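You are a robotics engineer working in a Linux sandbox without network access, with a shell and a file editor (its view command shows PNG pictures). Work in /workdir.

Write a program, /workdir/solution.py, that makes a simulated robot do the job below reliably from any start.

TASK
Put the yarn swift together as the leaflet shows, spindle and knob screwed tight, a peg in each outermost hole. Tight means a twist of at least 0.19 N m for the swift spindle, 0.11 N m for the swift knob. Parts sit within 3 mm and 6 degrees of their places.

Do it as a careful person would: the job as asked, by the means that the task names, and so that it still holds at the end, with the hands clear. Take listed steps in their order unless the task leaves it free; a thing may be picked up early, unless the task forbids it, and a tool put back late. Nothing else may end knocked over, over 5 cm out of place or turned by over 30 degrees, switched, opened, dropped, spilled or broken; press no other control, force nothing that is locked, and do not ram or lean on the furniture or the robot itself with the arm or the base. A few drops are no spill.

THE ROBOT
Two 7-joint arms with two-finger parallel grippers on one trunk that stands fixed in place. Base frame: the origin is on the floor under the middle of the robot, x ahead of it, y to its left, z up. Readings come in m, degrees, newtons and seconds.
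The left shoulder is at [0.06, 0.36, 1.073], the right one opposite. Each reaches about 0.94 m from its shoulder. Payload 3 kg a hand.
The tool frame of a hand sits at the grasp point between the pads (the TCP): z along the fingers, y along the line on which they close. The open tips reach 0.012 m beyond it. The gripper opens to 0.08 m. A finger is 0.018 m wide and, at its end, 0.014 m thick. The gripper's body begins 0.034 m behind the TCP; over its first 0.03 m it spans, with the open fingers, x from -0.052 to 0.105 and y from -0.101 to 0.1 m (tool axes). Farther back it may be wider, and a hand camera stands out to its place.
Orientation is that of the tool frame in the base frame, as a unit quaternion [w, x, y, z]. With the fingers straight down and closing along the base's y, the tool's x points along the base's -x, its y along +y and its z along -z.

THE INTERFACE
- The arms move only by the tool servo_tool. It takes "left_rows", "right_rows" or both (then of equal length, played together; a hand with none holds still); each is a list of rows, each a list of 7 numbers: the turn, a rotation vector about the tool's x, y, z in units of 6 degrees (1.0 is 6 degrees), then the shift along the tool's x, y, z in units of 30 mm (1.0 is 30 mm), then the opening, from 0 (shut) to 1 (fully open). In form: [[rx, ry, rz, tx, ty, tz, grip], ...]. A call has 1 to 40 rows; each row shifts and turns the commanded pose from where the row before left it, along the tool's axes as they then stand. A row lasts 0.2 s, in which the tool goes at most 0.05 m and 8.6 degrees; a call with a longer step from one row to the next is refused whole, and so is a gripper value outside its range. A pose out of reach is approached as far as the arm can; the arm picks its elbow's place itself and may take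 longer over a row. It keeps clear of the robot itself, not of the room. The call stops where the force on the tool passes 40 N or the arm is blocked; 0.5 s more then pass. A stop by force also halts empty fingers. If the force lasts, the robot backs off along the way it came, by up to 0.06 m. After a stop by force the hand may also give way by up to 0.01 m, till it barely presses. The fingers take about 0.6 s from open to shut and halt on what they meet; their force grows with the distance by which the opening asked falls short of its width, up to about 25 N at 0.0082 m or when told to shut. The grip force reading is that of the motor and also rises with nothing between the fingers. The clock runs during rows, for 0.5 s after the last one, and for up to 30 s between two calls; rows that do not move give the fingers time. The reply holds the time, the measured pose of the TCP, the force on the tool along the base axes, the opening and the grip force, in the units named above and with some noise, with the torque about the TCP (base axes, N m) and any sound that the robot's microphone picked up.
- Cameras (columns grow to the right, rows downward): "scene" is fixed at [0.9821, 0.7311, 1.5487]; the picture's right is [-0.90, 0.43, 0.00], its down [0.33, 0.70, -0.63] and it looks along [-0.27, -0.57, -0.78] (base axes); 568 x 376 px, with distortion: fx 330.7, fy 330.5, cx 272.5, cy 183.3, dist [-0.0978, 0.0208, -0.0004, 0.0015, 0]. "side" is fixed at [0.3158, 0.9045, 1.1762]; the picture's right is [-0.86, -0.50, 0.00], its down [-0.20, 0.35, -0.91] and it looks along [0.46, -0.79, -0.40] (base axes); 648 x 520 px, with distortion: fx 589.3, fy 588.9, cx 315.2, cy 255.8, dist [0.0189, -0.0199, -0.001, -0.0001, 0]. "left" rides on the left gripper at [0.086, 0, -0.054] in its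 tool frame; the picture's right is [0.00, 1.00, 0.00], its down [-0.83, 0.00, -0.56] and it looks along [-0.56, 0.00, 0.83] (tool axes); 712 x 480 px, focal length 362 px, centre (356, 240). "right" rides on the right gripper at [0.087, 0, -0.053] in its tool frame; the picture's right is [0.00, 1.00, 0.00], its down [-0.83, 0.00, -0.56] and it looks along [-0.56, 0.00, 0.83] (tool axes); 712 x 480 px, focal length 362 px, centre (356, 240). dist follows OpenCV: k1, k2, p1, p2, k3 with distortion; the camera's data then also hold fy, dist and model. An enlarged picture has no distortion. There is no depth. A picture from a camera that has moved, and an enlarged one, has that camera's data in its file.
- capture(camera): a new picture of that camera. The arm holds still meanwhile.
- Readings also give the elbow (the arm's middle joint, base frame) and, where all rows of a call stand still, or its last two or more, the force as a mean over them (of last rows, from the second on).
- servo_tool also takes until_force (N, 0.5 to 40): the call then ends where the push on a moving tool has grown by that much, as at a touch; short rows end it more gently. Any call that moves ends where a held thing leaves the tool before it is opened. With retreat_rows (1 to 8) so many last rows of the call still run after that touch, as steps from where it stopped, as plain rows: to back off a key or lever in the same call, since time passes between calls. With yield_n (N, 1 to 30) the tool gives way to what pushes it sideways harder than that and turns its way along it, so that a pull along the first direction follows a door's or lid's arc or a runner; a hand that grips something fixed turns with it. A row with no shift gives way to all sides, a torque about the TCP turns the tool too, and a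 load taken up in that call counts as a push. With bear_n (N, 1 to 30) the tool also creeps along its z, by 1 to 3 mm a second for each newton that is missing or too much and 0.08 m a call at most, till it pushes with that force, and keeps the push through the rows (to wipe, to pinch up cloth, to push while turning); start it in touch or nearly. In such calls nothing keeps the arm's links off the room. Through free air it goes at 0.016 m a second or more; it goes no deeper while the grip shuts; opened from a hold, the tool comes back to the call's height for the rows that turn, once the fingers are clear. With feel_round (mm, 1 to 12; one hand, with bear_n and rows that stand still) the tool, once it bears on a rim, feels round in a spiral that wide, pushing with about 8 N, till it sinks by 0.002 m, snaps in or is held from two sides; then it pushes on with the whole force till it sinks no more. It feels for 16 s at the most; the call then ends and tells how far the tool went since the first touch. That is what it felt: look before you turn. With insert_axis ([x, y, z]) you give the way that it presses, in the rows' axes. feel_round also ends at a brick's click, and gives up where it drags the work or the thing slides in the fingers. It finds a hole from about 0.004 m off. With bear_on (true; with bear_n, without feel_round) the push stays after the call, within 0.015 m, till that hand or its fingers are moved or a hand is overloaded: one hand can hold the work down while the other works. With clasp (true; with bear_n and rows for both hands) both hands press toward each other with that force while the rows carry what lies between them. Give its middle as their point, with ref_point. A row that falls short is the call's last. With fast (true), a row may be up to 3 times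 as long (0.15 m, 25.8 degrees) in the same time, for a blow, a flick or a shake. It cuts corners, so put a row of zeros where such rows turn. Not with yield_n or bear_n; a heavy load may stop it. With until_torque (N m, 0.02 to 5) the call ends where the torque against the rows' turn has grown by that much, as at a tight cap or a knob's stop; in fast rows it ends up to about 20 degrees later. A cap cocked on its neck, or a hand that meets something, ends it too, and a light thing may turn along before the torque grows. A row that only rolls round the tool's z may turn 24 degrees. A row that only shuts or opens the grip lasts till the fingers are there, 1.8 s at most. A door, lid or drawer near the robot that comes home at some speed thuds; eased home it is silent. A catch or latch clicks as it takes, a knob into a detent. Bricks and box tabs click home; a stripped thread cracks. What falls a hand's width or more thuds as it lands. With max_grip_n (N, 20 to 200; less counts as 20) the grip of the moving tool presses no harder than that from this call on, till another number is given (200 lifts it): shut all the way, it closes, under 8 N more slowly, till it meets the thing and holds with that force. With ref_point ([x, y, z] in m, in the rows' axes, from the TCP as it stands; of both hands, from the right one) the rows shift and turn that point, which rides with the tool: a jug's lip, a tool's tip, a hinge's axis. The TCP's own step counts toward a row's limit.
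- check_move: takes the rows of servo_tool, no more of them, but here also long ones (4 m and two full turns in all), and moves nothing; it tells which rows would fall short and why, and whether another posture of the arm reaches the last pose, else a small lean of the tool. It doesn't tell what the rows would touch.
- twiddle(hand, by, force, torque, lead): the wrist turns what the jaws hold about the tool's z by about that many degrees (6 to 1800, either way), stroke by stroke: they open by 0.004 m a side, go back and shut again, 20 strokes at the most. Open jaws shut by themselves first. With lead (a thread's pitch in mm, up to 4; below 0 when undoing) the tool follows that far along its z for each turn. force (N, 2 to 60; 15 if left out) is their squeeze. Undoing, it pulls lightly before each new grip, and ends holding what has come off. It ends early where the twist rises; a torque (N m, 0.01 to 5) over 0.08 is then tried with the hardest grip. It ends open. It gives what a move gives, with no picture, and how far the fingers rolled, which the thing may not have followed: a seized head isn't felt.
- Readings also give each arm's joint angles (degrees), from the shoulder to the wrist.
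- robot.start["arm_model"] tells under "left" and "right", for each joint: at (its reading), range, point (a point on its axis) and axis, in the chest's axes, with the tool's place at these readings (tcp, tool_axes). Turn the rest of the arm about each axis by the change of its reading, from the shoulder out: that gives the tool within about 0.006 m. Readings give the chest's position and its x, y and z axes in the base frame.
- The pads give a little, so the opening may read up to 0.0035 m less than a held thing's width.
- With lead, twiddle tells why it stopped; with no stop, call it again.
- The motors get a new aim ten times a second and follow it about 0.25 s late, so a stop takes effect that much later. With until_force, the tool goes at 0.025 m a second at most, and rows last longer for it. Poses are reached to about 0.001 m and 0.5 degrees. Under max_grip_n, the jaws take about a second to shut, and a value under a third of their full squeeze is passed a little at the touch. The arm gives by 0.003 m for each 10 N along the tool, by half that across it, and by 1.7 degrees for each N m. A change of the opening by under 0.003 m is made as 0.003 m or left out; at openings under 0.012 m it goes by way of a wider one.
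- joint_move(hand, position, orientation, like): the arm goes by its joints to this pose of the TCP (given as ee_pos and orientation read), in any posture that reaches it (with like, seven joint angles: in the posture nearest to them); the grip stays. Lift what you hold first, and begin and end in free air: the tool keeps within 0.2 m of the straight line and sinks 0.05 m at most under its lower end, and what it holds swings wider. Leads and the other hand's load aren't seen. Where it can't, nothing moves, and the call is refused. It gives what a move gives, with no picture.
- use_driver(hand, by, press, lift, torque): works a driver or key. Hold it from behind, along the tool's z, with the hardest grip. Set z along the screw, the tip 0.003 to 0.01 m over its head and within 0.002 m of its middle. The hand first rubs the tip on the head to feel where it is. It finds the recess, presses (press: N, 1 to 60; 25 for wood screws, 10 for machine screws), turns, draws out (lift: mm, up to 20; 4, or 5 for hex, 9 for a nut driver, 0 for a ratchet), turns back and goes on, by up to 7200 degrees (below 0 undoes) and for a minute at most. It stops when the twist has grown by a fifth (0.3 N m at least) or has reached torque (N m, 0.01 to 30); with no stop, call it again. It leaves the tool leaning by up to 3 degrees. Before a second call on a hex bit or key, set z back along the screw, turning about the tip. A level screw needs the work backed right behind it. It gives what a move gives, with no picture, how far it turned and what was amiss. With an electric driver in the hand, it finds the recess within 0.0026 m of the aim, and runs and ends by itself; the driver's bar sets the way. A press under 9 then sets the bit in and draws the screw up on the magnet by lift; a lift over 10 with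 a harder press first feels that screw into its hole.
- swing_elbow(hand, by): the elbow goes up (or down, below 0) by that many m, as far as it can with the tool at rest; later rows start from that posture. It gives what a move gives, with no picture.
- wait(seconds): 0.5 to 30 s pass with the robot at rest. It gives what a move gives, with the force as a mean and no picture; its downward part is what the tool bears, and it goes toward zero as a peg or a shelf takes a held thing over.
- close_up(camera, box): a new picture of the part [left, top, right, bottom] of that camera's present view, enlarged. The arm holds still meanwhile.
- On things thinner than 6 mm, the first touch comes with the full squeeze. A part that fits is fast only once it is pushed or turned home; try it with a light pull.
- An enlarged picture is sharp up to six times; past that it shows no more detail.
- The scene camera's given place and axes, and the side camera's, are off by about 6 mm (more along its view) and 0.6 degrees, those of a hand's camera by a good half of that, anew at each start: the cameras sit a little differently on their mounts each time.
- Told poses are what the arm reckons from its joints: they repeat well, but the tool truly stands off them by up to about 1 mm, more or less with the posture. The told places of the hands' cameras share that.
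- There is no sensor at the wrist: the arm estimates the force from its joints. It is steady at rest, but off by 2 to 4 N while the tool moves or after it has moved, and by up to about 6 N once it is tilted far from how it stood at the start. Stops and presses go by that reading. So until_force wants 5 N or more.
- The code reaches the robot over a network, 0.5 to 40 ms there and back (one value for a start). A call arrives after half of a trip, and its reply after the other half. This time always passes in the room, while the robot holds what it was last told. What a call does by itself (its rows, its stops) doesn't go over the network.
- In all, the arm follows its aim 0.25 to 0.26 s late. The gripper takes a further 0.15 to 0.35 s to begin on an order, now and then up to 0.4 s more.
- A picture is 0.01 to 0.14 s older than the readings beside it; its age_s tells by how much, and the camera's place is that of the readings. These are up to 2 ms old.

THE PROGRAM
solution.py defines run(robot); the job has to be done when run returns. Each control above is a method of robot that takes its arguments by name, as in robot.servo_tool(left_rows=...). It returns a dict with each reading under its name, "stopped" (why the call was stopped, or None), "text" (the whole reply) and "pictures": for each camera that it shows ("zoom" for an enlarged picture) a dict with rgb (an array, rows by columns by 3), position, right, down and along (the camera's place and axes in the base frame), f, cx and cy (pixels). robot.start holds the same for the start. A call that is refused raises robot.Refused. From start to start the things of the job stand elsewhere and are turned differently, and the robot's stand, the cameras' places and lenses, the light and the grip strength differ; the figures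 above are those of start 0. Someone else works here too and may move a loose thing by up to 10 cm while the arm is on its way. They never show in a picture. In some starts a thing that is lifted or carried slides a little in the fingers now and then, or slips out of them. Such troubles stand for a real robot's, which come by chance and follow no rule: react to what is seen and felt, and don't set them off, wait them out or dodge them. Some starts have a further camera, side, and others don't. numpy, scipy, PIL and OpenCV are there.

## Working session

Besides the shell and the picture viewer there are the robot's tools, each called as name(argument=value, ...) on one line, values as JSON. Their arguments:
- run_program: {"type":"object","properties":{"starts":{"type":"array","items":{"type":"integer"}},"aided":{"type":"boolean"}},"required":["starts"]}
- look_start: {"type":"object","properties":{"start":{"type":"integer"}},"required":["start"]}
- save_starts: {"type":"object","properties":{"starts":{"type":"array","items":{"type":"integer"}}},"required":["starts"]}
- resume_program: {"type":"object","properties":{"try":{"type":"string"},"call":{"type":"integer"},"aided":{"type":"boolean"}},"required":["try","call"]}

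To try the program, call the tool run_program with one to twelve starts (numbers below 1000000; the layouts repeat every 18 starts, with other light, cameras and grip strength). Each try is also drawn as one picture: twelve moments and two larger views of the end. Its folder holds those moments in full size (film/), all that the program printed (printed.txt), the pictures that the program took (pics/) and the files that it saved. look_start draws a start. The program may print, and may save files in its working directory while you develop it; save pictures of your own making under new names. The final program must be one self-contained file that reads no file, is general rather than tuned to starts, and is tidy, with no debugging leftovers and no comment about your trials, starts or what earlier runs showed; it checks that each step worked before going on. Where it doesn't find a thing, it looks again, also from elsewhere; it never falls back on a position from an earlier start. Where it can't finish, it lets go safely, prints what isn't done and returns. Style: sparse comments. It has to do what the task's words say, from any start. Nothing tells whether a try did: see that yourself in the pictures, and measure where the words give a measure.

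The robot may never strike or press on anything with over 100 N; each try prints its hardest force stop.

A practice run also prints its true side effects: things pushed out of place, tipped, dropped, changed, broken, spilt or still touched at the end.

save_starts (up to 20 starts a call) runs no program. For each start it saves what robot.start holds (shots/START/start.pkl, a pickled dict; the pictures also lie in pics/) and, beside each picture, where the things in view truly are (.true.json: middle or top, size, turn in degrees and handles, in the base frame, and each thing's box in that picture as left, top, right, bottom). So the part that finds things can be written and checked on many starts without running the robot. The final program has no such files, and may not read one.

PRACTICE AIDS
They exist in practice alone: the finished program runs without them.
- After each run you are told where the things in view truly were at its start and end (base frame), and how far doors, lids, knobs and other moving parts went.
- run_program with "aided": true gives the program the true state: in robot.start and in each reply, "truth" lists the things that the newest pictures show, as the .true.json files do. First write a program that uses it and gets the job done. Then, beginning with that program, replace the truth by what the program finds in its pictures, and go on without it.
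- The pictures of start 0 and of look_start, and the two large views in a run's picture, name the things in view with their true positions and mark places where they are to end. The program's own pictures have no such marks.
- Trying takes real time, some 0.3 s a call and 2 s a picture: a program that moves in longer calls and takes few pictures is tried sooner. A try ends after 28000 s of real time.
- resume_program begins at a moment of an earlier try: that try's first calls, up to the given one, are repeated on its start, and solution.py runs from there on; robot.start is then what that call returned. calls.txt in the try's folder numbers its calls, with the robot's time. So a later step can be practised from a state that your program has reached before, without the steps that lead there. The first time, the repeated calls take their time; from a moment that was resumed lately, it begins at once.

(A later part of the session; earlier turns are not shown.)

```bash
cd /workdir; sed -n 1250,1868p solution.py
```

```text
        self.move, self.cleared = None, []  # the move that is being made, and the parts laid aside for this step

    # ---- moving about

    def travel(self, arm, goal, opening=None, alone=True):
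        """Goes to the pose over all that is in the way, as low as is safe."""
        for other in self.arms:
            if alone and other is not arm:
                self.park(other)
        arm.lift_elbow()
        boxes = fingers(max(arm.opening, opening or 0)) + PALM
        for droop in (-7, 7) if arm.load else ():
            boxes += placed(arm.load.shape.bulk, turn(Y, droop) @ arm.held)
        for z in np.arange(min(arm.T[2, 3], goal[2, 3]), TOP + 0.36, 0.012):
            a, b = (shift(z=max(0, z - T[2, 3])) @ T for T in (arm.T, goal))
            way = np.array(arm.path(a, b, 0.025 if arm.load else 0.04))
            if self.scene.board.T is None:
                if z > TOP + 0.25:
                    break
            elif min(gaps(way, boxes, self.scene.obstacles(arm.load)).min(), lowest(way, boxes).min() - TOP) > 0.016:
                break
        if opening is not None:
            arm.grip = min(1.0, opening / 0.08)
        stopped = arm.follow(arm.path(arm.T, a, 0.025) + list(way) + arm.path(b, goal, 0.025))
        if not stopped and arm.off(goal) > 3 * MM:
            stopped = arm.go(goal)
        if stopped or arm.off(goal) > 6 * MM:
            if not arm.load and not arm.rise(max(0, TOP + 0.25 - arm.T[2, 3])) and arm.T[2, 3] > TOP + 0.22:
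                arm.unwind()
            raise Trouble(f'the {arm.side} hand did not get where it was to go')

    def park(self, arm):
        if arm.off(arm.rest) > 0.03:
            self.travel(arm, arm.rest, alone=False)
        if np.abs(arm.joints[[2, 4]]).max() > 0.6:
            arm.unwind()

    def descend(self, arm, goal):
        """Brings the open hand down round a part."""
        arm.go(shift(z=0.03) @ goal, 0.02)
        for height in (0.008, 0):
            if arm.go(shift(z=height) @ goal, 0.004, until_force=8) and arm.off(goal) > 2 * MM:
                raise Trouble('the fingers met something on their way down')

    def survey(self):
        """Looks at the whole board with both hands; each time from somewhat other places."""
        views, (dx, dy) = [], [(0, 0), (0.04, 0.04), (0.02, -0.04), (0.07, 0)][self.surveys % 4]
        self.surveys += 1
        for arm, (y0, y1) in zip(self.arms, ((0.33, 0.46), (-0.03, -0.19))):
            ahead = flat(0.61 + dx, y0 + dy, 1.06) @ turn(Y, 4 + 140 * dx)
            for stop in (ahead, flat(0.73 - dx, y1 + dy, 1.02, -90 * arm.sign)):
                self.travel(arm, stop @ DOWN, 0.08)
                arm.jaws(0.08)
                views += arm.look()
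                if calibrate(views[-1]) > 0.7:
                    self.calibrated.add(arm)
        if len(self.calibrated) < 2:
            raise Trouble('a hand camera does not show the fingers clearly')
        self.scene.take_in(views)
        return views

    # ---- planning

    def meeting(self):
        """The left hand's pose when it takes the spindle over."""
        return shift(*self.scene.board.p + (-0.12, -0.07, 0.145)) @ RECEIVE

    def stroke_start(self, arm, T):
        """The upright pose at T's place, with the pads on T's facets, from which the wrist can turn a whole stroke."""
        roll = arm.mid_roll(shift(*T[:3, 3]) @ DOWN) + STROKE / 2
        return shift(*T[:3, 3]) @ turn(Z, roll + wrap(heading(T) - roll, 30)) @ DOWN

    def seat_table(self, arm, part, seats):
        """Like table, for the part's seats. Threaded parts need an upright hand, or else the other hand."""
        scene, grips, obstacles = self.scene, GRIPS[part.kind], self.scene.obstacles(part)
        if part.kind not in THREAD:
            cost, poses = scene.table(arm, 'peg hole' if part.kind == 'peg' else part.kind, seats, grips, obstacles)
            return cost + [grip.blindness() if part.kind in BARS else 0 for grip in grips], poses
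        cost, poses = np.full((1, len(grips)), np.inf), np.zeros((1, len(grips), 4, 4))
        for i, grip in enumerate(grips):
            if grip.tilt == 0:
                poses[0, i] = self.stroke_start(arm, seats[0] @ grip.T)
                cost[0, i] = arm.strain(poses[0, i])[0] + grip.cost
            elif part.kind == 'spindle' and arm is self.right and grip.width == COLLAR_GRIP.width:
                spindle = self.meeting() @ inv(SHAFT.T)
                T = min((spindle @ turn(Z, a) @ grip.T for a in (0, 180)), key=lambda T: T[2, 2])
                taker = placed(fingers(SHAFT.open) + PALM, self.meeting())
                room = gaps(T[None], fingers(grip.open) + PALM, taker + obstacles)[0]
                poses[0, i], cost[0, i] = T, arm.strain(T)[0] + 4 * (1 - room / 0.03) ** 2 if room > 3 * MM else np.inf
        return cost, poses

    def route(self, part, seats, aside=False):
        """The first move on the best way to a seat. Where needed (or with aside) the way leads over free places."""
        scene, grips = self.scene, GRIPS[part.kind]
        rows = [[scene.table(arm, part.kind, [part.T], grips, scene.obstacles(part)) for arm in self.arms],
                [self.seat_table(arm, part, seats) for arm in self.arms]]
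        direct = min((here[0] + there[0]).min() for here, there in zip(*rows))
        places = scene.free_places(part) if aside or direct > 16 else []
        if aside and stands(part.T):
            places = scene.sockets(part.kind) or places
        if places:
            later = scene.ghosts('foot', 'lower arm', 'upper arm') if part.kind == 'knob' else scene.ghosts('foot')
            obstacles = scene.obstacles(part) + bulk([p for p in later if p.kind != part.kind])
            rows.append([scene.table(arm, part.kind, places, grips, obstacles) for arm in self.arms])
        cost, poses = (np.concatenate([np.concatenate([t[i] for t in row], 1) for row in rows]) for i in (0, 1))
        left = np.r_[np.inf, np.zeros(len(seats)), np.full(len(places), np.inf)]
        for _ in range(2):
            left[1:] = np.minimum(left, 6 + (cost + (cost + left[:, None]).min(0)).min(1))[1:]
        if aside:
            left[1:1 + len(seats)] = np.inf
        total = cost[0] + cost + left[:, None]
        goal, i = np.unravel_index(total.argmin(), total.shape)
        return Move(total[goal, i], self.arms[i // len(grips)], grips[i % len(grips)], poses[0, i], poses[goal, i],
                    goal <= len(seats))

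    def hindrance(self, part, seats):
        """A loose part that keeps the hand off this one, lies where it is to go, or couldn't be taken later."""
        scene = self.scene
        others = [p for p in scene.loose if p is not part and p.T is not None and self.cleared.count(p) < 2]
        best, sockets = (self.route(part, seats).cost, None), scene.sockets('peg')
        for other in others if best[0] > 19 else ():
            cost, was = scene.reach(other, scene.obstacles(other)) + 6, other.T
            if cost < min(best[0], 25) and (not stands(was) or other.kind == 'peg' and sockets):
                other.T = sockets[0] if stands(was) else None
                best = min(best, (cost + self.route(part, seats).cost, other), key=lambda b: b[0])
                other.T = was
        if best[1]:
            return best[1]
        ghosts = bulk(scene.ghosts(*{'foot': ['foot'], 'lower arm': ['lower arm', 'upper arm']}.get(part.kind, [])))
        for other in others if ghosts else ():
            if gaps(other.T[None], other.shape.bulk, ghosts)[0] < 8 * MM:
                return other
            near = other.kind not in BARS and norm(other.p - scene.base.p) < 0.3
            if near and scene.reach(other, scene.obstacles(other, part) + ghosts) > 8:
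                return other
        return None

    # ---- taking and placing

    def fetch(self, part, seats, aside=False):
        """Picks the part up and returns the move that it is held for."""
        scene, looks, planned = self.scene, 0, part.p
        while True:
            if looks < 3 or norm(part.p - planned) > 2 * MM:  # the choice is not to waver over trifles
                self.move, planned = self.route(part, seats, aside), part.p
            move = self.move
            if np.isinf(move.cost):
                self.make_room(part)
                raise Trouble(f'there is no way to take the {part.kind}')
            arm, hover = move.arm, shift(z=LIFT) @ move.pick
            if looks and arm.off(hover) < 0.012:
                break
            self.travel(arm, hover, move.grip.open)
            views, looks = arm.look(), looks + 1
            core = carry(part.T, COLOURS[part.kind][1])
            hidden = part.kind not in BARS and views[0].open_to(core, scene.parts(part)).mean() < 0.5
            lost = not hidden and relocate(part, views, scene.parts()) < 0.55
            if lost or looks > 4 or norm(part.p - part.lay[:3, 3]) > 0.025:
                raise Trouble(f'the {part.kind} is not where it was')
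            sunk = rest_height(part.kind, part.T) - part.p[2]
            part.T = part.lay = shift(z=sunk * (0 < sunk < 2 * MM and part.kind not in BARS)) @ part.T
        self.descend(arm, move.pick)
        arm.clamp(move.grip.width)
        x, _, z = (inv(arm.T) @ move.pick)[:3, 3]
        arm.load, arm.held, arm.grasp, arm.taken = part, shift(x, 0, z) @ inv(move.grip.T), move.grip, arm.T
        arm.rise(0.025)
        return move

    def make_room(self, part):
        """Gets the swift out of the way of a part that can't be taken, or else pushes the part aside."""
        scene, swift, best = self.scene, self.scene.stand + self.scene.rotor, (np.inf,)
        dx = scene.home[0] + 0.025 * np.sign(scene.base.p[0] - part.p[0]) - scene.base.p[0]
        moves = [(a, STILL) for a in (0, 22, -22, 45, -45) if scene.rotor or not a]
        for slide in (np.array([dx, s * dy]) for s in (-1, 1) for dy in (0.04, 0.09, 0.14, 0.19)):
            way = np.array([shift(*k * slide) for k in (0.2, 0.4, 0.6, 0.8, 1)])
            clear = gaps(way, bulk(swift), bulk(scene.parts(*swift))).min() > MM
            if clear and abs(scene.base.p[1] + slide[1] - scene.home[1]) < 0.21:
                moves.append((0, slide))
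        for degrees, slide in moves:
            with scene.suppose(degrees, slide):
                crowding = 60 - 300 * gaps(part.T[None], part.shape.bulk, bulk(swift), 0.1)[0]
                cost = min(scene.reach(part, scene.obstacles(part)), crowding)
            cost += 30 * norm(slide) + 5 * bool(degrees or slide.any())
            best = min(best, (cost, degrees, slide), key=lambda b: b[0])
        if best[1] or best[2].any():
            self.shove(*best[1:])
        elif not stands(part.T):
            self.rake(part)

    def rake(self, part):
        """Pushes the part toward the open and toward the robot, with the fingers shut."""
        scene, corners, starts, pushes, merits = self.scene, carry(part.T, part.shape.corners), [], [], []
        obstacles = scene.obstacles(part) + bulk([scene.board] * int(overhang(scene.board, part.p) > 0))
        low, high = corners[:, 2].min(), corners[:, 2].max()
        heights = low + 4 * MM, high - 4.5 * MM
        if on_edge(part.kind, part.T):  # it is to fall face up
            aims = [(part.p + k * part.T[:3, 0], -part.T[:3, 2]) for k in (-0.08, -0.04, 0.04, 0.08)]
            heights = heights[1:]
        elif part.kind in BARS:
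            end, (along, across) = part.shape.corners[:, 0].max() - 0.02, part.T[:3, :2].T
            aims = [(part.p + k * end * along, s * across) for s in (-1, 1) for k in np.linspace(-1.05, 1.05, 9)]
            aims += [(part.p - s * end * along, s * along) for s in (-1, 1)]
        else:
            thick = 0.7 * corners[corners[:, 2] > high - MM].mean(0) + 0.3 * part.p
            aims = [(thick, turn(Z, a)[:3, 0]) for a in range(0, 360, 20)]
        for aim, way in aims:
            way, toward = unit(way * (1, 1, 0)), unit(scene.board.p - (0.08, 0, 0) - part.p)
            room = gaps(np.array([shift(*0.015 * k * way) @ part.T for k in range(4)]), part.shape.bulk, obstacles)
            if room[1] < room[0] - 3 * MM and room[3] < 0.02 or part.p[0] + 0.05 * way[0] > max(0.8, part.p[0] + 0.015):
                continue
            merit = 100 * room.sum() + 5 * way @ toward - 30 * norm(aim - part.p)
            hands = np.array([turn(Z, a + np.degrees(np.arctan2(way[1], way[0]))) @ turn(Y, tilt) @ DOWN
                              for a in range(0, 360, 30) for tilt in range(-45, 46, 15)])
            for back, z in itertools.product((0.03, 0.034, 0.038, 0.045), heights):
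                for T, under in zip(hands, lowest(hands, fingers(0))):
                    starts.append(shift(*(aim - back * way - 0.008 * T[:3, 2])[:2], z - under) @ T)
                    pushes.append(shift(*(back + 0.025) * way))
                    merits.append(merit - 200 * (z - low))
        if not starts:
            raise Trouble(f'the {part.kind} is hemmed in')
        starts, pushes = np.array(starts), np.array(pushes)
        arm, i = self.cheapest([pushes @ starts], 0, scene.obstacles(part),
                               lambda arm: scene.costs(arm, starts, 0, scene.obstacles()) - merits)
        self.travel(arm, shift(z=LIFT) @ starts[i], 0)
        self.descend(arm, starts[i])
        arm.go(pushes[i] @ starts[i], 0.004, until_force=10)
        arm.rise(LIFT)

    def cheapest(self, sweep, opening, obstacles, extra=lambda arm: 0):
        """Chooses the arm and the start for a move; sweep gives all starts' poses at each stage of that move."""
        cost = np.array([extra(arm) + sum(self.scene.costs(arm, poses, opening, obstacles) for poses in sweep)
                         for arm in self.arms])
        side, i = np.unravel_index(cost.argmin(), cost.shape)
        if np.isinf(cost[side, i]):
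            raise Trouble('neither hand can get to the work')
        return self.arms[side], i

    def check_load(self, arm, views):
        if self.scene.refit_load(arm, views) < 0.5:
            raise Trouble(f'the {arm.load.kind} is not to be seen between the fingers')

    def lay_down(self, arm, place):
        """Lays the held part down in this pose."""
        part = arm.load
        self.travel(arm, shift(z=0.04) @ place @ inv(arm.held))
        if part.kind not in BARS:
            self.scene.refit_load(arm, arm.look())
            place = pose((swing(part.T[:3, 2], place[:3, 2]) @ part.T)[:3, :3], place[:3, 3])
        goal = place @ inv(arm.held)
        goal[2, 3] += max(-0.5 * MM, TOP - lowest(goal[None], fingers(arm.grasp.open) + PALM)[0])
        arm.go(shift(z=0.015) @ goal, 0.01)
        if not stands(place):
            arm.go(goal, 0.002, until_force=8)
        elif not self.sink(arm, goal, 1.2 * MM):
            arm.shunned.append(goal)
            arm.rise(0.02)
            raise Trouble(f'the {part.kind} does not go into the rack')
        arm.release(arm.grasp.open)
        part.T = part.lay = place
        arm.rise(LIFT)
< truncated lines 261-320 >
...dii, way))]
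            if not arm.follow(way, until_force=7 if stir else 5) or arm.T[2, 3] < goal[2, 3] + 3 * MM:
                return True
        return False

    def mate(self, arm, place):
        """Brings the held part down on its seat, or on the start of its thread."""
        scene, part = self.scene, arm.load
        entry, end = ENTRY[part.kind], THREAD.get(part.kind, 0)
        hides_seat = part.kind in BARS
        beside = 0.05 * np.sign(place[:3, 1] @ (arm.pivots[0] - place[:3, 3])) * hides_seat
        for stir in (0, 1.2 * MM, 1.8 * MM, 1.2 * MM):
            self.travel(arm, shift(z=entry + 0.025) @ place @ shift(y=beside))
            self.align(arm)
            goal = self.over_seat(arm, end)[None]
            room = gaps(goal, fingers(arm.grasp.open - 6 * MM) + PALM, scene.obstacles(part))[0]
            if room < 0 or lowest(goal, fingers(arm.grasp.width) + PALM)[0] < TOP - MM:
                raise Trouble(f'the {part.kind} has turned between the fingers')
            arm.go(self.over_seat(arm, entry + 0.016), 0.015)
            arm.go(self.over_seat(arm, entry + 0.008), 0.004)
            if arm.off(self.over_seat(arm, entry + 0.008)) > 4 * MM:
                raise Trouble(f'the {part.kind} cannot be brought over its place')
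            self.align(arm, not hides_seat)
            arm.go(self.over_seat(arm, entry + 0.004), 0.003)
            arm.settle(self.over_seat(arm, entry + 0.002))
            self.sink(arm, self.over_seat(arm, end - (0.0015 if end else 0.0005)), stir)
            self.align(arm)
            if scene.seated(part, end + (MM if end else 2 * MM), 4 * (part.kind in BARS)):
                return
            arm.rise(entry + 0.02 - scene.misfit(part)[1])
            scene.arrange()
            place = self.over_seat(arm, 0)
        raise Trouble(f'the {part.kind} does not go into its place')

    def gauge(self, arm, part, degrees=3):
        """Looks where a part that was let go sits on the swift. Returns its height over its seat."""
        scene, height = self.scene, self.scene.misfit(part)[1]
        views = arm.look(carry(part.T, SIGNS * 0.025 if part.kind in BARS else part.shape.corners))
        scene.track(views, 5, degrees)
        seat, facets, best = scene.seat_of(part) @ shift(z=height), 15 * (part.kind in THREAD), (0.0, None)
        sigma = (1, 1, 0.7, 0.5, 0.5, 1) if part.kind in BARS else (1, 1, 1.5, 1.5, 1.5, 1 + facets)
        for turned_ in (0, 10, -10) if facets else (0,):
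            part.T = seat @ turn(Z, turned_)
            score = share(best_fit([part], views, scene.parts(), sigma, (2.5, 2.5, 3, 0, 0, 0)))
            best = max(best, (score, part.T), key=lambda b: b[0])
        if best[0] < 0.5:
            raise Trouble(f'the {part.kind} has not stayed on the swift')
        part.T = part.lay = best[1]
        return scene.misfit(part)[1]

    # ---- screwing

    def twist_on(self, arm, axis, degrees, step, press, **options):
        """Turns the hand clockwise about the upright through axis, pressed down by press.

        Returns how far it turned, and by how much the torque grew."""
        arm.follow([shift(z=-press * k) @ arm.T for k in (0.5, 1, 1)])
        start, torque, angles = arm.T, arm.torque, np.linspace(0, degrees, int(np.ceil(degrees / step)) + 1)[1:]
        arm.follow([shift(z=-a / 360 * MM) @ about(axis, turn(Z, -a)) @ start for a in angles], **options)
        return (heading(start @ inv(arm.T)) + 30) % 360 - 30, arm.torque - torque

    def facet(self, part):
        return heading(inv(self.scene.base.T) @ part.T)

    def screw(self, arm, part, grip):
        """Screws the part down in strokes that stop at a rise of the twist.

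        Such a stop backs off a little, so the last stroke is a short one that goes on and fails to turn the part."""
        scene, firm = self.scene, False
        for _ in range(30):
            facet, base = self.facet(part), heading(scene.base.T)
            if not arm.load:
                arm.settle(self.stroke_start(arm, scene.seat_of(part) @ shift(z=scene.misfit(part)[1]) @ grip.T))
                arm.clamp(grip.width)
            axis = carry(arm.T, X * carry(inv(arm.T), part.p if arm.load else scene.base.p))
            if firm:
                turned_, torque = self.twist_on(arm, axis, 20, 3, 2.5 * MM)
            else:
                turned_, torque = self.twist_on(arm, axis, STROKE, 7.5, 2 * MM, until_torque=0.25)
            arm.release(grip.open)
            part.T = shift(z=-turned_ / 720 * MM) @ about(part.p, turn(Z, -turned_)) @ part.T
            goal = self.stroke_start(arm, part.T @ grip.T)
            arm.go(shift(*goal[:3, 3]) @ turn(Z, arm.angles(arm.T)[0]) @ DOWN)
            arm.roll(arm.angles(goal)[0] - arm.angles(arm.T)[0])
            down, moved = self.gauge(arm, part, 10) < 1.6 * MM, facet - self.facet(part)
            resisted = part.kind == 'spindle' or torque > 0.15 or wrap(base - heading(scene.base.T)) > 2
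            if firm and down and resisted and abs(wrap(moved - 3, 30)) < 6:
                arm.rise(LIFT)
                return
            firm = down and (abs(wrap(moved - turned_, 30)) > 4 or not firm and turned_ < STROKE - 10)
        raise Trouble(f'the {part.kind} does not go down its thread')

    def tighten(self, part):
        """The smooth shaft slips too soon: holds the base down by the collar and turns that till the fingers slip."""
        scene, press = self.scene, 5 * MM
        for _ in range(10):
            starts = np.array([scene.seat_of(part) @ turn(Z, a) @ COLLAR_GRIP.T for a in range(0, 360, 30)])
            sweep = [about(part.p, turn(Z, -a)) @ starts for a in (0, 22, 45)]
            arm, i = self.cheapest(sweep, COLLAR_GRIP.open, scene.obstacles(part))
            seat = scene.seat_of(part)
            self.travel(arm, shift(z=LIFT) @ starts[i], COLLAR_GRIP.open)
            self.gauge(arm, part)
            facet, base = self.facet(part), heading(scene.base.T)
            arm.shunned.append(starts[i])
            onto_facets = flat(*scene.seat_of(part)[:3, 3], wrap(heading(part.T) - heading(seat), 30))
            self.descend(arm, onto_facets @ shift(*-seat[:3, 3]) @ starts[i])
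            arm.clamp(COLLAR_GRIP.width)
            turned_ = self.twist_on(arm, part.p, 45, 3, press)[0]
            arm.release(COLLAR_GRIP.open)
            arm.rise(LIFT)
            height = self.gauge(arm, part, 10)
            if abs(wrap(heading(scene.base.T) - base)) > 8:
                press = min(press + 2 * MM, 9 * MM)
            elif height < 1.5 * MM and turned_ > 35 and abs(wrap(self.facet(part) - facet, 30)) < 6:
                return
        raise Trouble('the spindle does not get tight')

    # ---- moving the swift

    def shove(self, degrees, slide=STILL):
        """Pushes the rotor round, or slides the whole swift, with one of its bars between the fingers."""
        scene = self.scene
        scene.arrange()
        bars, moving = scene.rotor[:2] or scene.stand[:2], scene.rotor + scene.stand * (not degrees)
        width = np.ptp(bars[0].shape.corners[:, 1])
        grips = [Grip(width / MM, s * x, 6, tilt) for s in (-1, 1) for x in (60, 80, 100) for tilt in (0, -15, 15)]
        starts = np.array([T @ grip.T for b in bars for T in alike(b.kind, b.T) for grip in grips])
        opening = grips[0].open
        crowded = np.where(gaps(starts, fingers(opening) + PALM, scene.obstacles(*bars)) > 4 * MM, 0, np.inf)

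        def way(angle):
            steps = np.linspace(0, 1, int(abs(angle) / 3 + norm(slide) / 0.006) + 2)
            return [shift(*k * slide) @ about(scene.base.p, turn(Z, k * angle)) for k in steps]

        sweep = [T @ starts for T in way(degrees)[::5] + way(degrees)[-1:]]
        arm, i = self.cheapest(sweep, opening, scene.obstacles(*moving), lambda arm: crowded)
        slack = 1.5 * np.sign(degrees)
        held, aim = inv(bars[0].T) @ starts[i], scene.spin() + degrees + slack
        self.travel(arm, shift(z=LIFT) @ starts[i], opening)
        scene.track(arm.look())
        start = bars[0].T @ held
        self.descend(arm, start)
        arm.jaws(width + 3 * MM if degrees else 0)
        arm.follow([T @ start for T in way(wrap(aim - scene.spin()) if degrees else 0)])
        scene.displace(wrap(arm.angles(arm.T)[0] - arm.angles(start)[0]), STILL if degrees else (arm.T - start)[:2, 3])
        arm.jaws(opening)
        arm.rise(LIFT)
        scene.track(arm.look(), 8, 8)
        scene.arrange()

    def offer_hole(self, peg):
        """Turns the rotor by quarters while that brings a free hole into much easier reach."""
        for _ in range(2):
            options = []
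            for degrees in (0, -90, 90, -180, 180):
                with self.scene.suppose(degrees):
                    cost = self.route(peg, self.scene.seats('peg')).cost
                options.append((cost + abs(degrees) / 18, abs(degrees), degrees))
                if options[0][0] < 7:
                    break
            if not min(options)[2]:
                break
            self.shove(np.clip(min(options)[2], -90, 90))

    # ---- the steps

    def step(self):
        """Does the next thing that is to be done, and checks it."""
        scene = self.scene
        scene.arrange()
        kind = scene.loose[0].kind
        known = [p for p in scene.loose if p.kind == kind and p.T is not None]
        if not known:
            raise Trouble(f'the {kind} was not found')
        part = min(known, key=lambda p: (not scene.seated(p), lean(p.T) > 20, p.p[0]))
        if scene.seated(part, THREAD.get(kind, 0)):
            arm, grip = self.left, GRIPS[kind][0]
            if kind in THREAD:
                self.travel(arm, shift(z=LIFT) @ self.stroke_start(arm, part.T @ grip.T), grip.open)
                self.gauge(arm, part)
                self.descend(arm, self.stroke_start(arm, part.T @ grip.T))
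        else:
            if kind == 'peg':
                self.offer_hole(part)
            seats = scene.seats(kind)
            other = self.hindrance(part, seats)
            move = self.fetch(other, scene.seats(other.kind) or [other.T], True) if other else self.fetch(part, seats)
            arm, grip, place = move.arm, move.grip, move.place
            if not move.seat:
                self.cleared.append(arm.load)
                self.lay_down(arm, place @ inv(grip.T))
                if len(self.cleared) > 5:
                    raise Trouble(f'there is no good way to take the {kind}')
                return
            if kind == 'spindle' and grip is not SHAFT:
                self.hand_over(move)
                arm, grip, place = self.left, SHAFT, self.stroke_start(self.left, seats[0] @ SHAFT.T)
            self.mate(arm, place)
            if kind not in THREAD:
                arm.release(grip.open)
                part.T = scene.seat_of(part)
                arm.rise(LIFT)
                self.gauge(arm, part)
                if not scene.seated(part):
                    raise Trouble(f'the {kind} is not down in its place')
        if kind in THREAD:
            self.screw(arm, part, grip)
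        if kind == 'spindle':
            self.tighten(part)
        scene.add(part)
        self.move, self.cleared, self.left.shunned, self.right.shunned = None, [], [], []

    def straighten(self, peg, seen):
        """Looks at a peg from close by, and sets it upright if it leans. Returns whether all was left as it was."""
        scene, grips = self.scene, [Grip(14, 0, 20, tilt, gape=20) for tilt in range(-45, 46, 15)]
        for looked in (False, True):
            starts = np.array([T @ grip.T for T in alike('peg', upright(seen.T)) for grip in grips])
            holds = inv(upright(seen.T)) @ starts
            try:
                arm, i = self.cheapest([starts, seen.T @ holds], grips[0].open, scene.obstacles(peg))
            except Trouble:  # the far side may be out of reach
                self.shove(90)
                self.shove(90)
                return False
            if not looked or arm.off(shift(z=LIFT) @ starts[i]) > 0.012:
                self.travel(arm, shift(z=LIFT) @ starts[i], grips[0].open)
                seen.T = peg.T
                if plumb(seen, arm.look(), scene.parts(peg), 4) < 0.55:
                    scene.rotor.remove(peg)
                    scene.loose.append(peg)
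                    raise Trouble('a peg is not in its hole')
            if lean(seen.T) < PLUMB:
                return True
        arm.shunned.append(starts[i])
        self.descend(arm, seen.T @ holds[i])
        arm.clamp(grips[0].width)
        goal = shift(z=0.5 * MM) @ upright(seen.T) @ holds[i]
        arm.go(goal, 2 * MM, 2)
        arm.settle(goal)
        arm.jaws(grips[0].open)
        arm.rise(LIFT)
        return False

    def finish(self):
        """Turns the rotor in line with the feet, as the leaflet shows it, and sees that all pegs stand upright."""
        scene = self.scene
        if norm(scene.home - scene.base.p[:2]) > 0.03:
            self.shove(0, scene.home - scene.base.p[:2])
        for _ in range(4):
            if abs(wrap(scene.spin(), 180)) > 2:
                self.shove(-wrap(scene.spin(), 180))
        for _ in range(6):
            views, untouched = self.survey(), True
            if abs(wrap(scene.spin(), 180)) > 4:
                raise Trouble('the rotor is not in line with the feet')
            for peg in scene.rotor[2:]:
                seen = Part('peg', peg.T)
                if plumb(seen, views, scene.parts(peg), 2) < 0.7 or lean(seen.T) > PLUMB:
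                    untouched &= self.straighten(peg, seen)
            if untouched:
                return
        raise Trouble('a peg does not stay upright')

    def let_go(self):
        """Frees both hands without dropping anything."""
        if self.move:
            self.move.arm.shunned += [self.move.pick, self.move.place]
            self.move = None
        for arm in self.arms:
            if arm.load:
                self.put_back(arm)
            elif arm.T[2, 3] < TOP + 0.2:
                arm.jaws(min(0.08, arm.opening + 0.012))
                arm.rise(LIFT)


def run(robot):
    job, failures, lost, done = Job(robot), Counter(), True, False
    while not done and failures[len(job.scene.loose)] < 8:
        try:
            if lost:
                job.let_go()
                job.survey()
                lost = False
            if job.scene.loose:
                job.step()
            else:
                job.finish()
                done = True
        except (Trouble, robot.Refused) as trouble:
            print(f'Trying again: {trouble}.')
            failures[len(job.scene.loose)] += 1
            lost = True
    with suppress(Trouble, robot.Refused):
        job.let_go()
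    for arm in job.arms:
        with suppress(Trouble, robot.Refused):
            job.park(arm)
    if not done:
        print('Not done:', ', '.join(part.kind for part in job.scene.loose) or 'lining the rotor up with the feet')
```

run_program(starts=[121,122,129,130,131,133,5003,31415,70001,250250,412345,999001])

```text
start 121: the program ran to its end; ended at 1154 s after 748 calls; force stops 0; side effects: none; picture: runs/045_start121/film.png
truly, at the start (base frame, m): cross foot middle [0.755, -0.077, 0.74], turned 0.0 degrees; spacer ring middle [0.625, 0.221, 0.739], turned 105.0 degrees; lower arm middle [0.709, 0.399, 0.738], turned -179.0 degrees; upper arm middle [0.755, 0.493, 0.738], turned 0.0 degrees; yarn peg middle [0.695, -0.162, 0.774], turned -90.0 degrees; yarn peg middle [0.755, -0.162, 0.774], turned -90.0 degrees; yarn peg middle [0.815, -0.162, 0.774], turned -90.0 degrees; yarn peg middle [0.875, -0.162, 0.774], turned -90.0 degrees; swift spindle middle [0.572, -0.035, 0.739], turned 165.0 degrees; swift knob middle [0.683, 0.006, 0.74], turned 171.0 degrees; swift base middle [0.755, 0.168, 0.74], turned -90.0 degrees; swift board middle [0.755, 0.168, 0.73], turned -90.0 degrees
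truly, at the end (base frame, m): cross foot middle [0.756, 0.17, 0.74], turned -14.0 degrees; spacer ring middle [0.757, 0.17, 0.775], turned -88.0 degrees; lower arm middle [0.756, 0.169, 0.794], turned 74.0 degrees; upper arm middle [0.756, 0.17, 0.794], turned 164.0 degrees; yarn peg middle [0.799, 0.324, 0.835], turned 90.0 degrees; yarn peg middle [0.91, 0.126, 0.836], turned 145.0 degrees; yarn peg middle [0.713, 0.015, 0.835], turned 56.0 degrees; yarn peg middle [0.602, 0.213, 0.834], turned -36.0 degrees; swift spindle middle [0.757, 0.17, 0.773], turned 15.0 degrees; swift knob middle [0.757, 0.17, 0.815], turned -115.0 degrees; napkin middle [0.854, 0.655, 0.739], its own corners [[0.776, 0.746, 0.725], [0.782, 0.582, 0.725], [0.929, 0.57, 0.736], [0.922, 0.715, 0.725]], 35% lying open; white bin middle [0.852, 0.655, 0.74], turned -90.0 degrees
Trying again: the knob is not where it was.
Trying again: there is no way to take the knob.

start 122: the program ran to its end; ended at 973 s after 658 calls; force stops 0; side effects: none; picture: runs/045_start122/film.png
truly, at the start (base frame, m): cross foot middle [0.755, -0.077, 0.74], turned 0.0 degrees; spacer ring middle [0.57, 0.279, 0.739], turned -18.0 degrees; lower arm middle [0.725, 0.414, 0.738], turned 9.0 degrees; upper arm middle [0.755, 0.493, 0.738], turned 0.0 degrees; yarn peg middle [0.695, -0.162, 0.774], turned -90.0 degrees; yarn peg middle [0.755, -0.162, 0.774], turned -90.0 degrees; yarn peg middle [0.815, -0.162, 0.774], turned -90.0 degrees; yarn peg middle [0.875, -0.162, 0.774], turned -90.0 degrees; swift spindle middle [0.713, -0.022, 0.74], turned -131.0 degrees; swift knob middle [0.613, -0.007, 0.74], turned 14.0 degrees; swift base middle [0.755, 0.168, 0.74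], turned -90.0 degrees; swift board middle [0.755, 0.168, 0.73], turned -90.0 degrees
truly, at the end (base frame, m): cross foot middle [0.746, 0.171, 0.74], turned -16.0 degrees; spacer ring middle [0.746, 0.17, 0.775], turned 146.0 degrees; lower arm middle [0.746, 0.17, 0.794], turned -107.0 degrees; upper arm middle [0.746, 0.17, 0.794], turned 162.0 degrees; yarn peg middle [0.792, 0.324, 0.835], turned 91.0 degrees; yarn peg middle [0.898, 0.122, 0.836], turned 143.0 degrees; yarn peg middle [0.699, 0.017, 0.835], turned 52.0 degrees; yarn peg middle [0.592, 0.219, 0.834], turned -38.0 degrees; swift spindle middle [0.746, 0.171, 0.773], turned -3.0 degrees; swift knob middle [0.746, 0.171, 0.815], turned 103.0 degrees; napkin middle [0.854, 0.655, 0.739], its own corners [[0.776, 0.746, 0.725], [0.782, 0.582, 0.725], [0.929, 0.57, 0.736], [0.922, 0.715, 0.725]], 35% lying open; white bin middle [0.852, 0.655, 0.74], turned -90.0 degrees

start 129: the program ran to its end; ended at 1062 s after 709 calls; force stops 0; side effects: none; picture: runs/045_start129/film.png
truly, at the start (base frame, m): cross foot middle [0.755, -0.077, 0.74], turned 0.0 degrees; spacer ring middle [0.633, 0.176, 0.739], turned -6.0 degrees; lower arm middle [0.755, 0.418, 0.738], turned 0.0 degrees; upper arm middle [0.755, 0.493, 0.738], turned 0.0 degrees; yarn peg middle [0.695, -0.162, 0.774], turned -90.0 degrees; yarn peg middle [0.755, -0.162, 0.774], turned -90.0 degrees; yarn peg middle [0.815, -0.162, 0.774], turned -90.0 degrees; yarn peg middle [0.875, -0.162, 0.774], turned -90.0 degrees; swift spindle middle [0.716, -0.009, 0.74], turned -145.0 degrees; swift knob middle [0.603, 0.01, 0.74], turned -84.0 degrees; swift base middle [0.755, 0.168, 0.74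], turned -90.0 degrees; swift board middle [0.755, 0.168, 0.73], turned -90.0 degrees
truly, at the end (base frame, m): cross foot middle [0.778, 0.171, 0.74], turned -9.0 degrees; spacer ring middle [0.779, 0.171, 0.775], turned 155.0 degrees; lower arm middle [0.778, 0.171, 0.794], turned -100.0 degrees; upper arm middle [0.778, 0.171, 0.794], turned 170.0 degrees; yarn peg middle [0.806, 0.329, 0.835], turned 95.0 degrees; yarn peg middle [0.936, 0.143, 0.835], turned 155.0 degrees; yarn peg middle [0.75, 0.013, 0.835], turned 61.0 degrees; yarn peg middle [0.621, 0.197, 0.835], turned -30.0 degrees; swift spindle middle [0.778, 0.171, 0.773], turned 19.0 degrees; swift knob middle [0.778, 0.171, 0.815], turned -29.0 degrees; napkin middle [0.854, 0.655, 0.739], its own corners [[0.776, 0.746, 0.725], [0.782, 0.582, 0.725], [0.928, 0.57, 0.736], [0.922, 0.715, 0.725]], 35% lying open; white bin middle [0.852, 0.655, 0.74], turned -90.0 degrees

start 130: the program ran to its end; ended at 1127 s after 775 calls; force stops 0; side effects: none; picture: runs/045_start130/film.png
truly, at the start (base frame, m): cross foot middle [0.755, -0.077, 0.74], turned 0.0 degrees; spacer ring middle [0.635, 0.249, 0.739], turned -123.0 degrees; lower arm middle [0.755, 0.418, 0.738], turned 0.0 degrees; upper arm middle [0.71, 0.506, 0.738], turned 7.0 degrees; yarn peg middle [0.695, -0.162, 0.774], turned -90.0 degrees; yarn peg middle [0.755, -0.162, 0.774], turned -90.0 degrees; yarn peg middle [0.815, -0.162, 0.774], turned -90.0 degrees; yarn peg middle [0.875, -0.162, 0.774], turned -90.0 degrees; swift spindle middle [0.594, 0.005, 0.74], turned -151.0 degrees; swift knob middle [0.68, -0.002, 0.74], turned 139.0 degrees; swift base middle [0.755, 0.168, 0.74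], turned -90.0 degrees; swift board middle [0.755, 0.168, 0.73], turned -90.0 degrees
truly, at the end (base frame, m): cross foot middle [0.768, 0.169, 0.74], turned -21.0 degrees; spacer ring middle [0.769, 0.169, 0.775], turned 29.0 degrees; lower arm middle [0.769, 0.169, 0.794], turned -110.0 degrees; upper arm middle [0.769, 0.169, 0.794], turned 159.0 degrees; yarn peg middle [0.824, 0.319, 0.835], turned 87.0 degrees; yarn peg middle [0.917, 0.11, 0.835], turned 140.0 degrees; yarn peg middle [0.714, 0.019, 0.835], turned 51.0 degrees; yarn peg middle [0.62, 0.227, 0.834], turned -42.0 degrees; swift spindle middle [0.769, 0.169, 0.773], turned 24.0 degrees; swift knob middle [0.769, 0.169, 0.815], turned 40.0 degrees; napkin middle [0.854, 0.655, 0.739], its own corners [[0.776, 0.746, 0.725], [0.782, 0.582, 0.725], [0.928, 0.57, 0.736], [0.922, 0.715, 0.725]], 35% lying open; white bin middle [0.852, 0.655, 0.74], turned -90.0 degrees

start 131: the program ran to its end; ended at 923 s after 626 calls; force stops 0; side effects: none; picture: runs/045_start131/film.png
truly, at the start (base frame, m): cross foot middle [0.755, -0.077, 0.74], turned 0.0 degrees; spacer ring middle [0.641, 0.153, 0.739], turned -96.0 degrees; lower arm middle [0.755, 0.418, 0.738], turned 0.0 degrees; upper arm middle [0.755, 0.493, 0.738], turned 0.0 degrees; yarn peg middle [0.695, -0.162, 0.774], turned -90.0 degrees; yarn peg middle [0.755, -0.162, 0.774], turned -90.0 degrees; yarn peg middle [0.815, -0.162, 0.774], turned -90.0 degrees; yarn peg middle [0.875, -0.162, 0.774], turned -90.0 degrees; swift spindle middle [0.586, -0.084, 0.74], turned 16.0 degrees; swift knob middle [0.579, -0.176, 0.74], turned 66.0 degrees; swift base middle [0.755, 0.168, 0.74],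 turned -90.0 degrees; swift board middle [0.755, 0.168, 0.73], turned -90.0 degrees
truly, at the end (base frame, m): cross foot middle [0.755, 0.173, 0.74], turned -3.0 degrees; spacer ring middle [0.756, 0.173, 0.775], turned 73.0 degrees; lower arm middle [0.756, 0.173, 0.794], turned 87.0 degrees; upper arm middle [0.756, 0.173, 0.794], turned 179.0 degrees; yarn peg middle [0.764, 0.333, 0.835], turned 87.0 degrees; yarn peg middle [0.917, 0.169, 0.835], turned 160.0 degrees; yarn peg middle [0.749, 0.013, 0.835], turned 68.0 degrees; yarn peg middle [0.596, 0.177, 0.835], turned -21.0 degrees; swift spindle middle [0.756, 0.174, 0.773], turned 30.0 degrees; swift knob middle [0.756, 0.174, 0.815], turned 122.0 degrees; napkin middle [0.854, 0.655, 0.739], its own corners [[0.776, 0.746, 0.725], [0.782, 0.582, 0.725], [0.929, 0.57, 0.736], [0.922, 0.715, 0.725]], 35% lying open; white bin middle [0.852, 0.655, 0.74], turned -90.0 degrees

start 133: the program ran to its end; ended at 959 s after 651 calls; force stops 0; side effects: none; picture: runs/045_start133/film.png
truly, at the start (base frame, m): cross foot middle [0.713, -0.068, 0.74], turned 172.0 degrees; spacer ring middle [0.555, 0.253, 0.738], turned -99.0 degrees; lower arm middle [0.755, 0.418, 0.738], turned 0.0 degrees; upper arm middle [0.755, 0.493, 0.738], turned 0.0 degrees; yarn peg middle [0.695, -0.162, 0.774], turned -90.0 degrees; yarn peg middle [0.755, -0.162, 0.774], turned -90.0 degrees; yarn peg middle [0.815, -0.162, 0.774], turned -90.0 degrees; yarn peg middle [0.875, -0.162, 0.774], turned -90.0 degrees; swift spindle middle [0.595, -0.137, 0.74], turned -121.0 degrees; swift knob middle [0.692, 0.016, 0.74], turned 59.0 degrees; swift base middle [0.755, 0.168, 0.74],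 turned -90.0 degrees; swift board middle [0.755, 0.168, 0.73], turned -90.0 degrees
truly, at the end (base frame, m): cross foot middle [0.764, 0.169, 0.74], turned 174.0 degrees; spacer ring middle [0.765, 0.168, 0.775], turned 124.0 degrees; lower arm middle [0.765, 0.168, 0.794], turned -97.0 degrees; upper arm middle [0.765, 0.168, 0.794], turned 172.0 degrees; yarn peg middle [0.785, 0.327, 0.835], turned 82.0 degrees; yarn peg middle [0.924, 0.146, 0.834], turned 155.0 degrees; yarn peg middle [0.745, 0.009, 0.835], turned 64.0 degrees; yarn peg middle [0.607, 0.19, 0.836], turned -28.0 degrees; swift spindle middle [0.765, 0.169, 0.773], turned 42.0 degrees; swift knob middle [0.765, 0.169, 0.815], turned -68.0 degrees; napkin middle [0.854, 0.655, 0.739], its own corners [[0.776, 0.746, 0.725], [0.782, 0.582, 0.725], [0.929, 0.57, 0.736], [0.922, 0.715, 0.725]], 35% lying open; white bin middle [0.852, 0.655, 0.74], turned -90.0 degrees

start 5003: the program ran to its end; ended at 987 s after 656 calls; force stops 0; side effects: none; picture: runs/045_start5003/film.png
truly, at the start (base frame, m): cross foot middle [0.742, -0.083, 0.74], turned -10.0 degrees; spacer ring middle [0.642, 0.22, 0.739], turned -62.0 degrees; lower arm middle [0.755, 0.418, 0.738], turned 0.0 degrees; upper arm middle [0.755, 0.493, 0.738], turned 0.0 degrees; yarn peg middle [0.695, -0.162, 0.774], turned -90.0 degrees; yarn peg middle [0.755, -0.162, 0.774], turned -90.0 degrees; yarn peg middle [0.815, -0.162, 0.774], turned -90.0 degrees; yarn peg middle [0.875, -0.162, 0.774], turned -90.0 degrees; swift spindle middle [0.578, -0.106, 0.74], turned -108.0 degrees; swift knob middle [0.591, 0.005, 0.74], turned -107.0 degrees; swift base middle [0.755, 0.168, 0.74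], turned -90.0 degrees; swift board middle [0.755, 0.168, 0.73], turned -90.0 degrees
truly, at the end (base frame, m): cross foot middle [0.756, 0.154, 0.74], turned -5.0 degrees; spacer ring middle [0.756, 0.153, 0.775], turned 107.0 degrees; lower arm middle [0.756, 0.153, 0.794], turned -97.0 degrees; upper arm middle [0.756, 0.153, 0.794], turned 175.0 degrees; yarn peg middle [0.775, 0.312, 0.835], turned 86.0 degrees; yarn peg middle [0.916, 0.138, 0.835], turned 167.0 degrees; yarn peg middle [0.738, -0.006, 0.835], turned 63.0 degrees; yarn peg middle [0.597, 0.167, 0.835], turned -25.0 degrees; swift spindle middle [0.756, 0.154, 0.773], turned 44.0 degrees; swift knob middle [0.756, 0.154, 0.815], turned -57.0 degrees; napkin middle [0.854, 0.655, 0.739], its own corners [[0.776, 0.746, 0.725], [0.782, 0.582, 0.725], [0.929, 0.57, 0.736], [0.922, 0.715, 0.725]], 35% lying open; white bin middle [0.852, 0.655, 0.74], turned -90.0 degrees

start 31415: the program ran to its end; ended at 1024 s after 683 calls; force stops 0; side effects: none; picture: runs/045_start31415/film.png
truly, at the start (base frame, m): cross foot middle [0.755, -0.077, 0.74], turned 0.0 degrees; spacer ring middle [0.641, 0.153, 0.739], turned -96.0 degrees; lower arm middle [0.755, 0.418, 0.738], turned 0.0 degrees; upper arm middle [0.755, 0.493, 0.738], turned 0.0 degrees; yarn peg middle [0.695, -0.162, 0.774], turned -90.0 degrees; yarn peg middle [0.755, -0.162, 0.774], turned -90.0 degrees; yarn peg middle [0.815, -0.162, 0.774], turned -90.0 degrees; yarn peg middle [0.875, -0.162, 0.774], turned -90.0 degrees; swift spindle middle [0.586, -0.084, 0.74], turned 16.0 degrees; swift knob middle [0.579, -0.176, 0.74], turned 66.0 degrees; swift base middle [0.755, 0.168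, 0.74], turned -90.0 degrees; swift board middle [0.755, 0.168, 0.73], turned -90.0 degrees
truly, at the end (base frame, m): cross foot middle [0.746, 0.172, 0.74], turned -4.0 degrees; spacer ring middle [0.746, 0.172, 0.775], turned 71.0 degrees; lower arm middle [0.746, 0.171, 0.794], turned -95.0 degrees; upper arm middle [0.746, 0.171, 0.794], turned 177.0 degrees; yarn peg middle [0.759, 0.331, 0.835], turned 86.0 degrees; yarn peg middle [0.906, 0.161, 0.835], turned 158.0 degrees; yarn peg middle [0.733, 0.011, 0.835], turned 66.0 degrees; yarn peg middle [0.586, 0.181, 0.835], turned -23.0 degrees; swift spindle middle [0.746, 0.172, 0.773], turned -12.0 degrees; swift knob middle [0.746, 0.172, 0.815], turned 122.0 degrees; napkin middle [0.854, 0.655, 0.739], its own corners [[0.776, 0.746, 0.725], [0.782, 0.582, 0.725], [0.929, 0.57, 0.736], [0.922, 0.715, 0.725]], 35% lying open; white bin middle [0.852, 0.655, 0.74], turned -90.0 degrees

start 70001: the program ran to its end; ended at 1062 s after 701 calls; force stops 0; side effects: none; picture: runs/045_start70001/film.png
truly, at the start (base frame, m): cross foot middle [0.742, -0.083, 0.74], turned -10.0 degrees; spacer ring middle [0.642, 0.22, 0.739], turned -62.0 degrees; lower arm middle [0.755, 0.418, 0.738], turned 0.0 degrees; upper arm middle [0.755, 0.493, 0.738], turned 0.0 degrees; yarn peg middle [0.695, -0.162, 0.774], turned -90.0 degrees; yarn peg middle [0.755, -0.162, 0.774], turned -90.0 degrees; yarn peg middle [0.815, -0.162, 0.774], turned -90.0 degrees; yarn peg middle [0.875, -0.162, 0.774], turned -90.0 degrees; swift spindle middle [0.578, -0.106, 0.74], turned -108.0 degrees; swift knob middle [0.591, 0.005, 0.74], turned -107.0 degrees; swift base middle [0.755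, 0.168, 0.74], turned -90.0 degrees; swift board middle [0.755, 0.168, 0.73], turned -90.0 degrees
truly, at the end (base frame, m): cross foot middle [0.75, 0.171, 0.74], turned -19.0 degrees; spacer ring middle [0.75, 0.171, 0.775], turned 87.0 degrees; lower arm middle [0.749, 0.17, 0.794], turned -110.0 degrees; upper arm middle [0.749, 0.17, 0.794], turned 161.0 degrees; yarn peg middle [0.805, 0.32, 0.835], turned 86.0 degrees; yarn peg middle [0.9, 0.118, 0.836], turned 143.0 degrees; yarn peg middle [0.694, 0.021, 0.835], turned 52.0 degrees; yarn peg middle [0.598, 0.223, 0.834], turned -39.0 degrees; swift spindle middle [0.75, 0.171, 0.773], turned 25.0 degrees; swift knob middle [0.75, 0.171, 0.815], turned -70.0 degrees; napkin middle [0.854, 0.655, 0.739], its own corners [[0.776, 0.746, 0.725], [0.782, 0.582, 0.725], [0.928, 0.57, 0.736], [0.922, 0.715, 0.725]], 35% lying open; white bin middle [0.852, 0.655, 0.74], turned -90.0 degrees

start 250250: the program ran to its end; ended at 1046 s after 714 calls; force stops 0; side effects: none; picture: runs/045_start250250/film.png
truly, at the start (base frame, m): cross foot middle [0.755, -0.077, 0.74], turned 0.0 degrees; spacer ring middle [0.57, 0.279, 0.739], turned -18.0 degrees; lower arm middle [0.725, 0.414, 0.738], turned 9.0 degrees; upper arm middle [0.755, 0.493, 0.738], turned 0.0 degrees; yarn peg middle [0.695, -0.162, 0.774], turned -90.0 degrees; yarn peg middle [0.755, -0.162, 0.774], turned -90.0 degrees; yarn peg middle [0.815, -0.162, 0.774], turned -90.0 degrees; yarn peg middle [0.875, -0.162, 0.774], turned -90.0 degrees; swift spindle middle [0.713, -0.022, 0.74], turned -131.0 degrees; swift knob middle [0.613, -0.007, 0.74], turned 14.0 degrees; swift base middle [0.755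, 0.168, 0.74], turned -90.0 degrees; swift board middle [0.755, 0.168, 0.73], turned -90.0 degrees
truly, at the end (base frame, m): cross foot middle [0.741, 0.17, 0.74], turned -9.0 degrees; spacer ring middle [0.742, 0.169, 0.775], turned 152.0 degrees; lower arm middle [0.742, 0.169, 0.794], turned -102.0 degrees; upper arm middle [0.742, 0.169, 0.794], turned 167.0 degrees; yarn peg middle [0.774, 0.326, 0.835], turned 96.0 degrees; yarn peg middle [0.897, 0.133, 0.835], turned 131.0 degrees; yarn peg middle [0.709, 0.012, 0.835], turned 71.0 degrees; yarn peg middle [0.585, 0.204, 0.835], turned -33.0 degrees; swift spindle middle [0.741, 0.17, 0.773], turned 18.0 degrees; swift knob middle [0.741, 0.17, 0.815], turned 108.0 degrees; napkin middle [0.854, 0.655, 0.739], its own corners [[0.776, 0.746, 0.725], [0.782, 0.582, 0.725], [0.929, 0.57, 0.736], [0.922, 0.715, 0.725]], 35% lying open; white bin middle [0.852, 0.655, 0.74], turned -90.0 degrees

start 412345: the program ran to its end; ended at 1063 s after 695 calls; force stops 0; side effects: none; picture: runs/045_start412345/film.png
truly, at the start (base frame, m): cross foot middle [0.755, -0.077, 0.74], turned 0.0 degrees; spacer ring middle [0.604, 0.185, 0.739], turned -61.0 degrees; lower arm middle [0.755, 0.418, 0.738], turned 0.0 degrees; upper arm middle [0.773, 0.485, 0.738], turned -180.0 degrees; yarn peg middle [0.695, -0.162, 0.774], turned -90.0 degrees; yarn peg middle [0.755, -0.162, 0.774], turned -90.0 degrees; yarn peg middle [0.815, -0.162, 0.774], turned -90.0 degrees; yarn peg middle [0.875, -0.162, 0.774], turned -90.0 degrees; swift spindle middle [0.573, -0.109, 0.739], turned 168.0 degrees; swift knob middle [0.765, -0.007, 0.74], turned 109.0 degrees; swift base middle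 [0.755, 0.168, 0.74], turned -90.0 degrees; swift board middle [0.755, 0.168, 0.73], turned -90.0 degrees
truly, at the end (base frame, m): cross foot middle [0.763, 0.165, 0.74], turned -9.0 degrees; spacer ring middle [0.763, 0.165, 0.775], turned 109.0 degrees; lower arm middle [0.764, 0.164, 0.794], turned -101.0 degrees; upper arm middle [0.764, 0.165, 0.794], turned -10.0 degrees; yarn peg middle [0.794, 0.322, 0.835], turned 96.0 degrees; yarn peg middle [0.922, 0.136, 0.834], turned 133.0 degrees; yarn peg middle [0.733, 0.007, 0.835], turned 60.0 degrees; yarn peg middle [0.607, 0.193, 0.836], turned -32.0 degrees; swift spindle middle [0.763, 0.165, 0.773], turned 23.0 degrees; swift knob middle [0.763, 0.165, 0.815], turned -156.0 degrees; napkin middle [0.854, 0.655, 0.739], its own corners [[0.776, 0.746, 0.725], [0.782, 0.582, 0.725], [0.929, 0.57, 0.736], [0.922, 0.715, 0.725]], 35% lying open; white bin middle [0.852, 0.655, 0.74], turned -90.0 degrees

start 999001: the program ran to its end; ended at 1254 s after 772 calls; force stops 0; side effects: none; picture: runs/045_start999001/film.png
truly, at the start (base frame, m): cross foot middle [0.755, -0.077, 0.74], turned 0.0 degrees; spacer ring middle [0.604, 0.185, 0.739], turned -61.0 degrees; lower arm middle [0.755, 0.418, 0.738], turned 0.0 degrees; upper arm middle [0.773, 0.485, 0.738], turned -180.0 degrees; yarn peg middle [0.695, -0.162, 0.774], turned -90.0 degrees; yarn peg middle [0.755, -0.162, 0.774], turned -90.0 degrees; yarn peg middle [0.815, -0.162, 0.774], turned -90.0 degrees; yarn peg middle [0.875, -0.162, 0.774], turned -90.0 degrees; swift spindle middle [0.573, -0.109, 0.739], turned 168.0 degrees; swift knob middle [0.765, -0.007, 0.74], turned 109.0 degrees; swift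 base middle [0.755, 0.168, 0.74], turned -90.0 degrees; swift board middle [0.755, 0.168, 0.73], turned -90.0 degrees
truly, at the end (base frame, m): cross foot middle [0.749, 0.171, 0.74], turned -13.0 degrees; spacer ring middle [0.75, 0.17, 0.775], turned 93.0 degrees; lower arm middle [0.749, 0.17, 0.794], turned -106.0 degrees; upper arm middle [0.749, 0.17, 0.794], turned -16.0 degrees; yarn peg middle [0.794, 0.324, 0.835], turned 91.0 degrees; yarn peg middle [0.903, 0.126, 0.836], turned 146.0 degrees; yarn peg middle [0.595, 0.216, 0.834], turned 38.0 degrees; yarn peg middle [0.704, 0.017, 0.835], turned 50.0 degrees; swift spindle middle [0.749, 0.171, 0.773], turned 13.0 degrees; swift knob middle [0.749, 0.171, 0.815], turned 157.0 degrees; napkin middle [0.854, 0.655, 0.739], its own corners [[0.776, 0.746, 0.725], [0.782, 0.582, 0.725], [0.929, 0.57, 0.736], [0.922, 0.715, 0.725]], 35% lying open; white bin middle [0.852, 0.655, 0.74], turned -90.0 degrees
Trying again: the foot slipped out of the fingers.
Trying again: the fingers did not close on the part.
Trying again: the foot is not where it was.
Trying again: the peg slipped out of the fingers.
```

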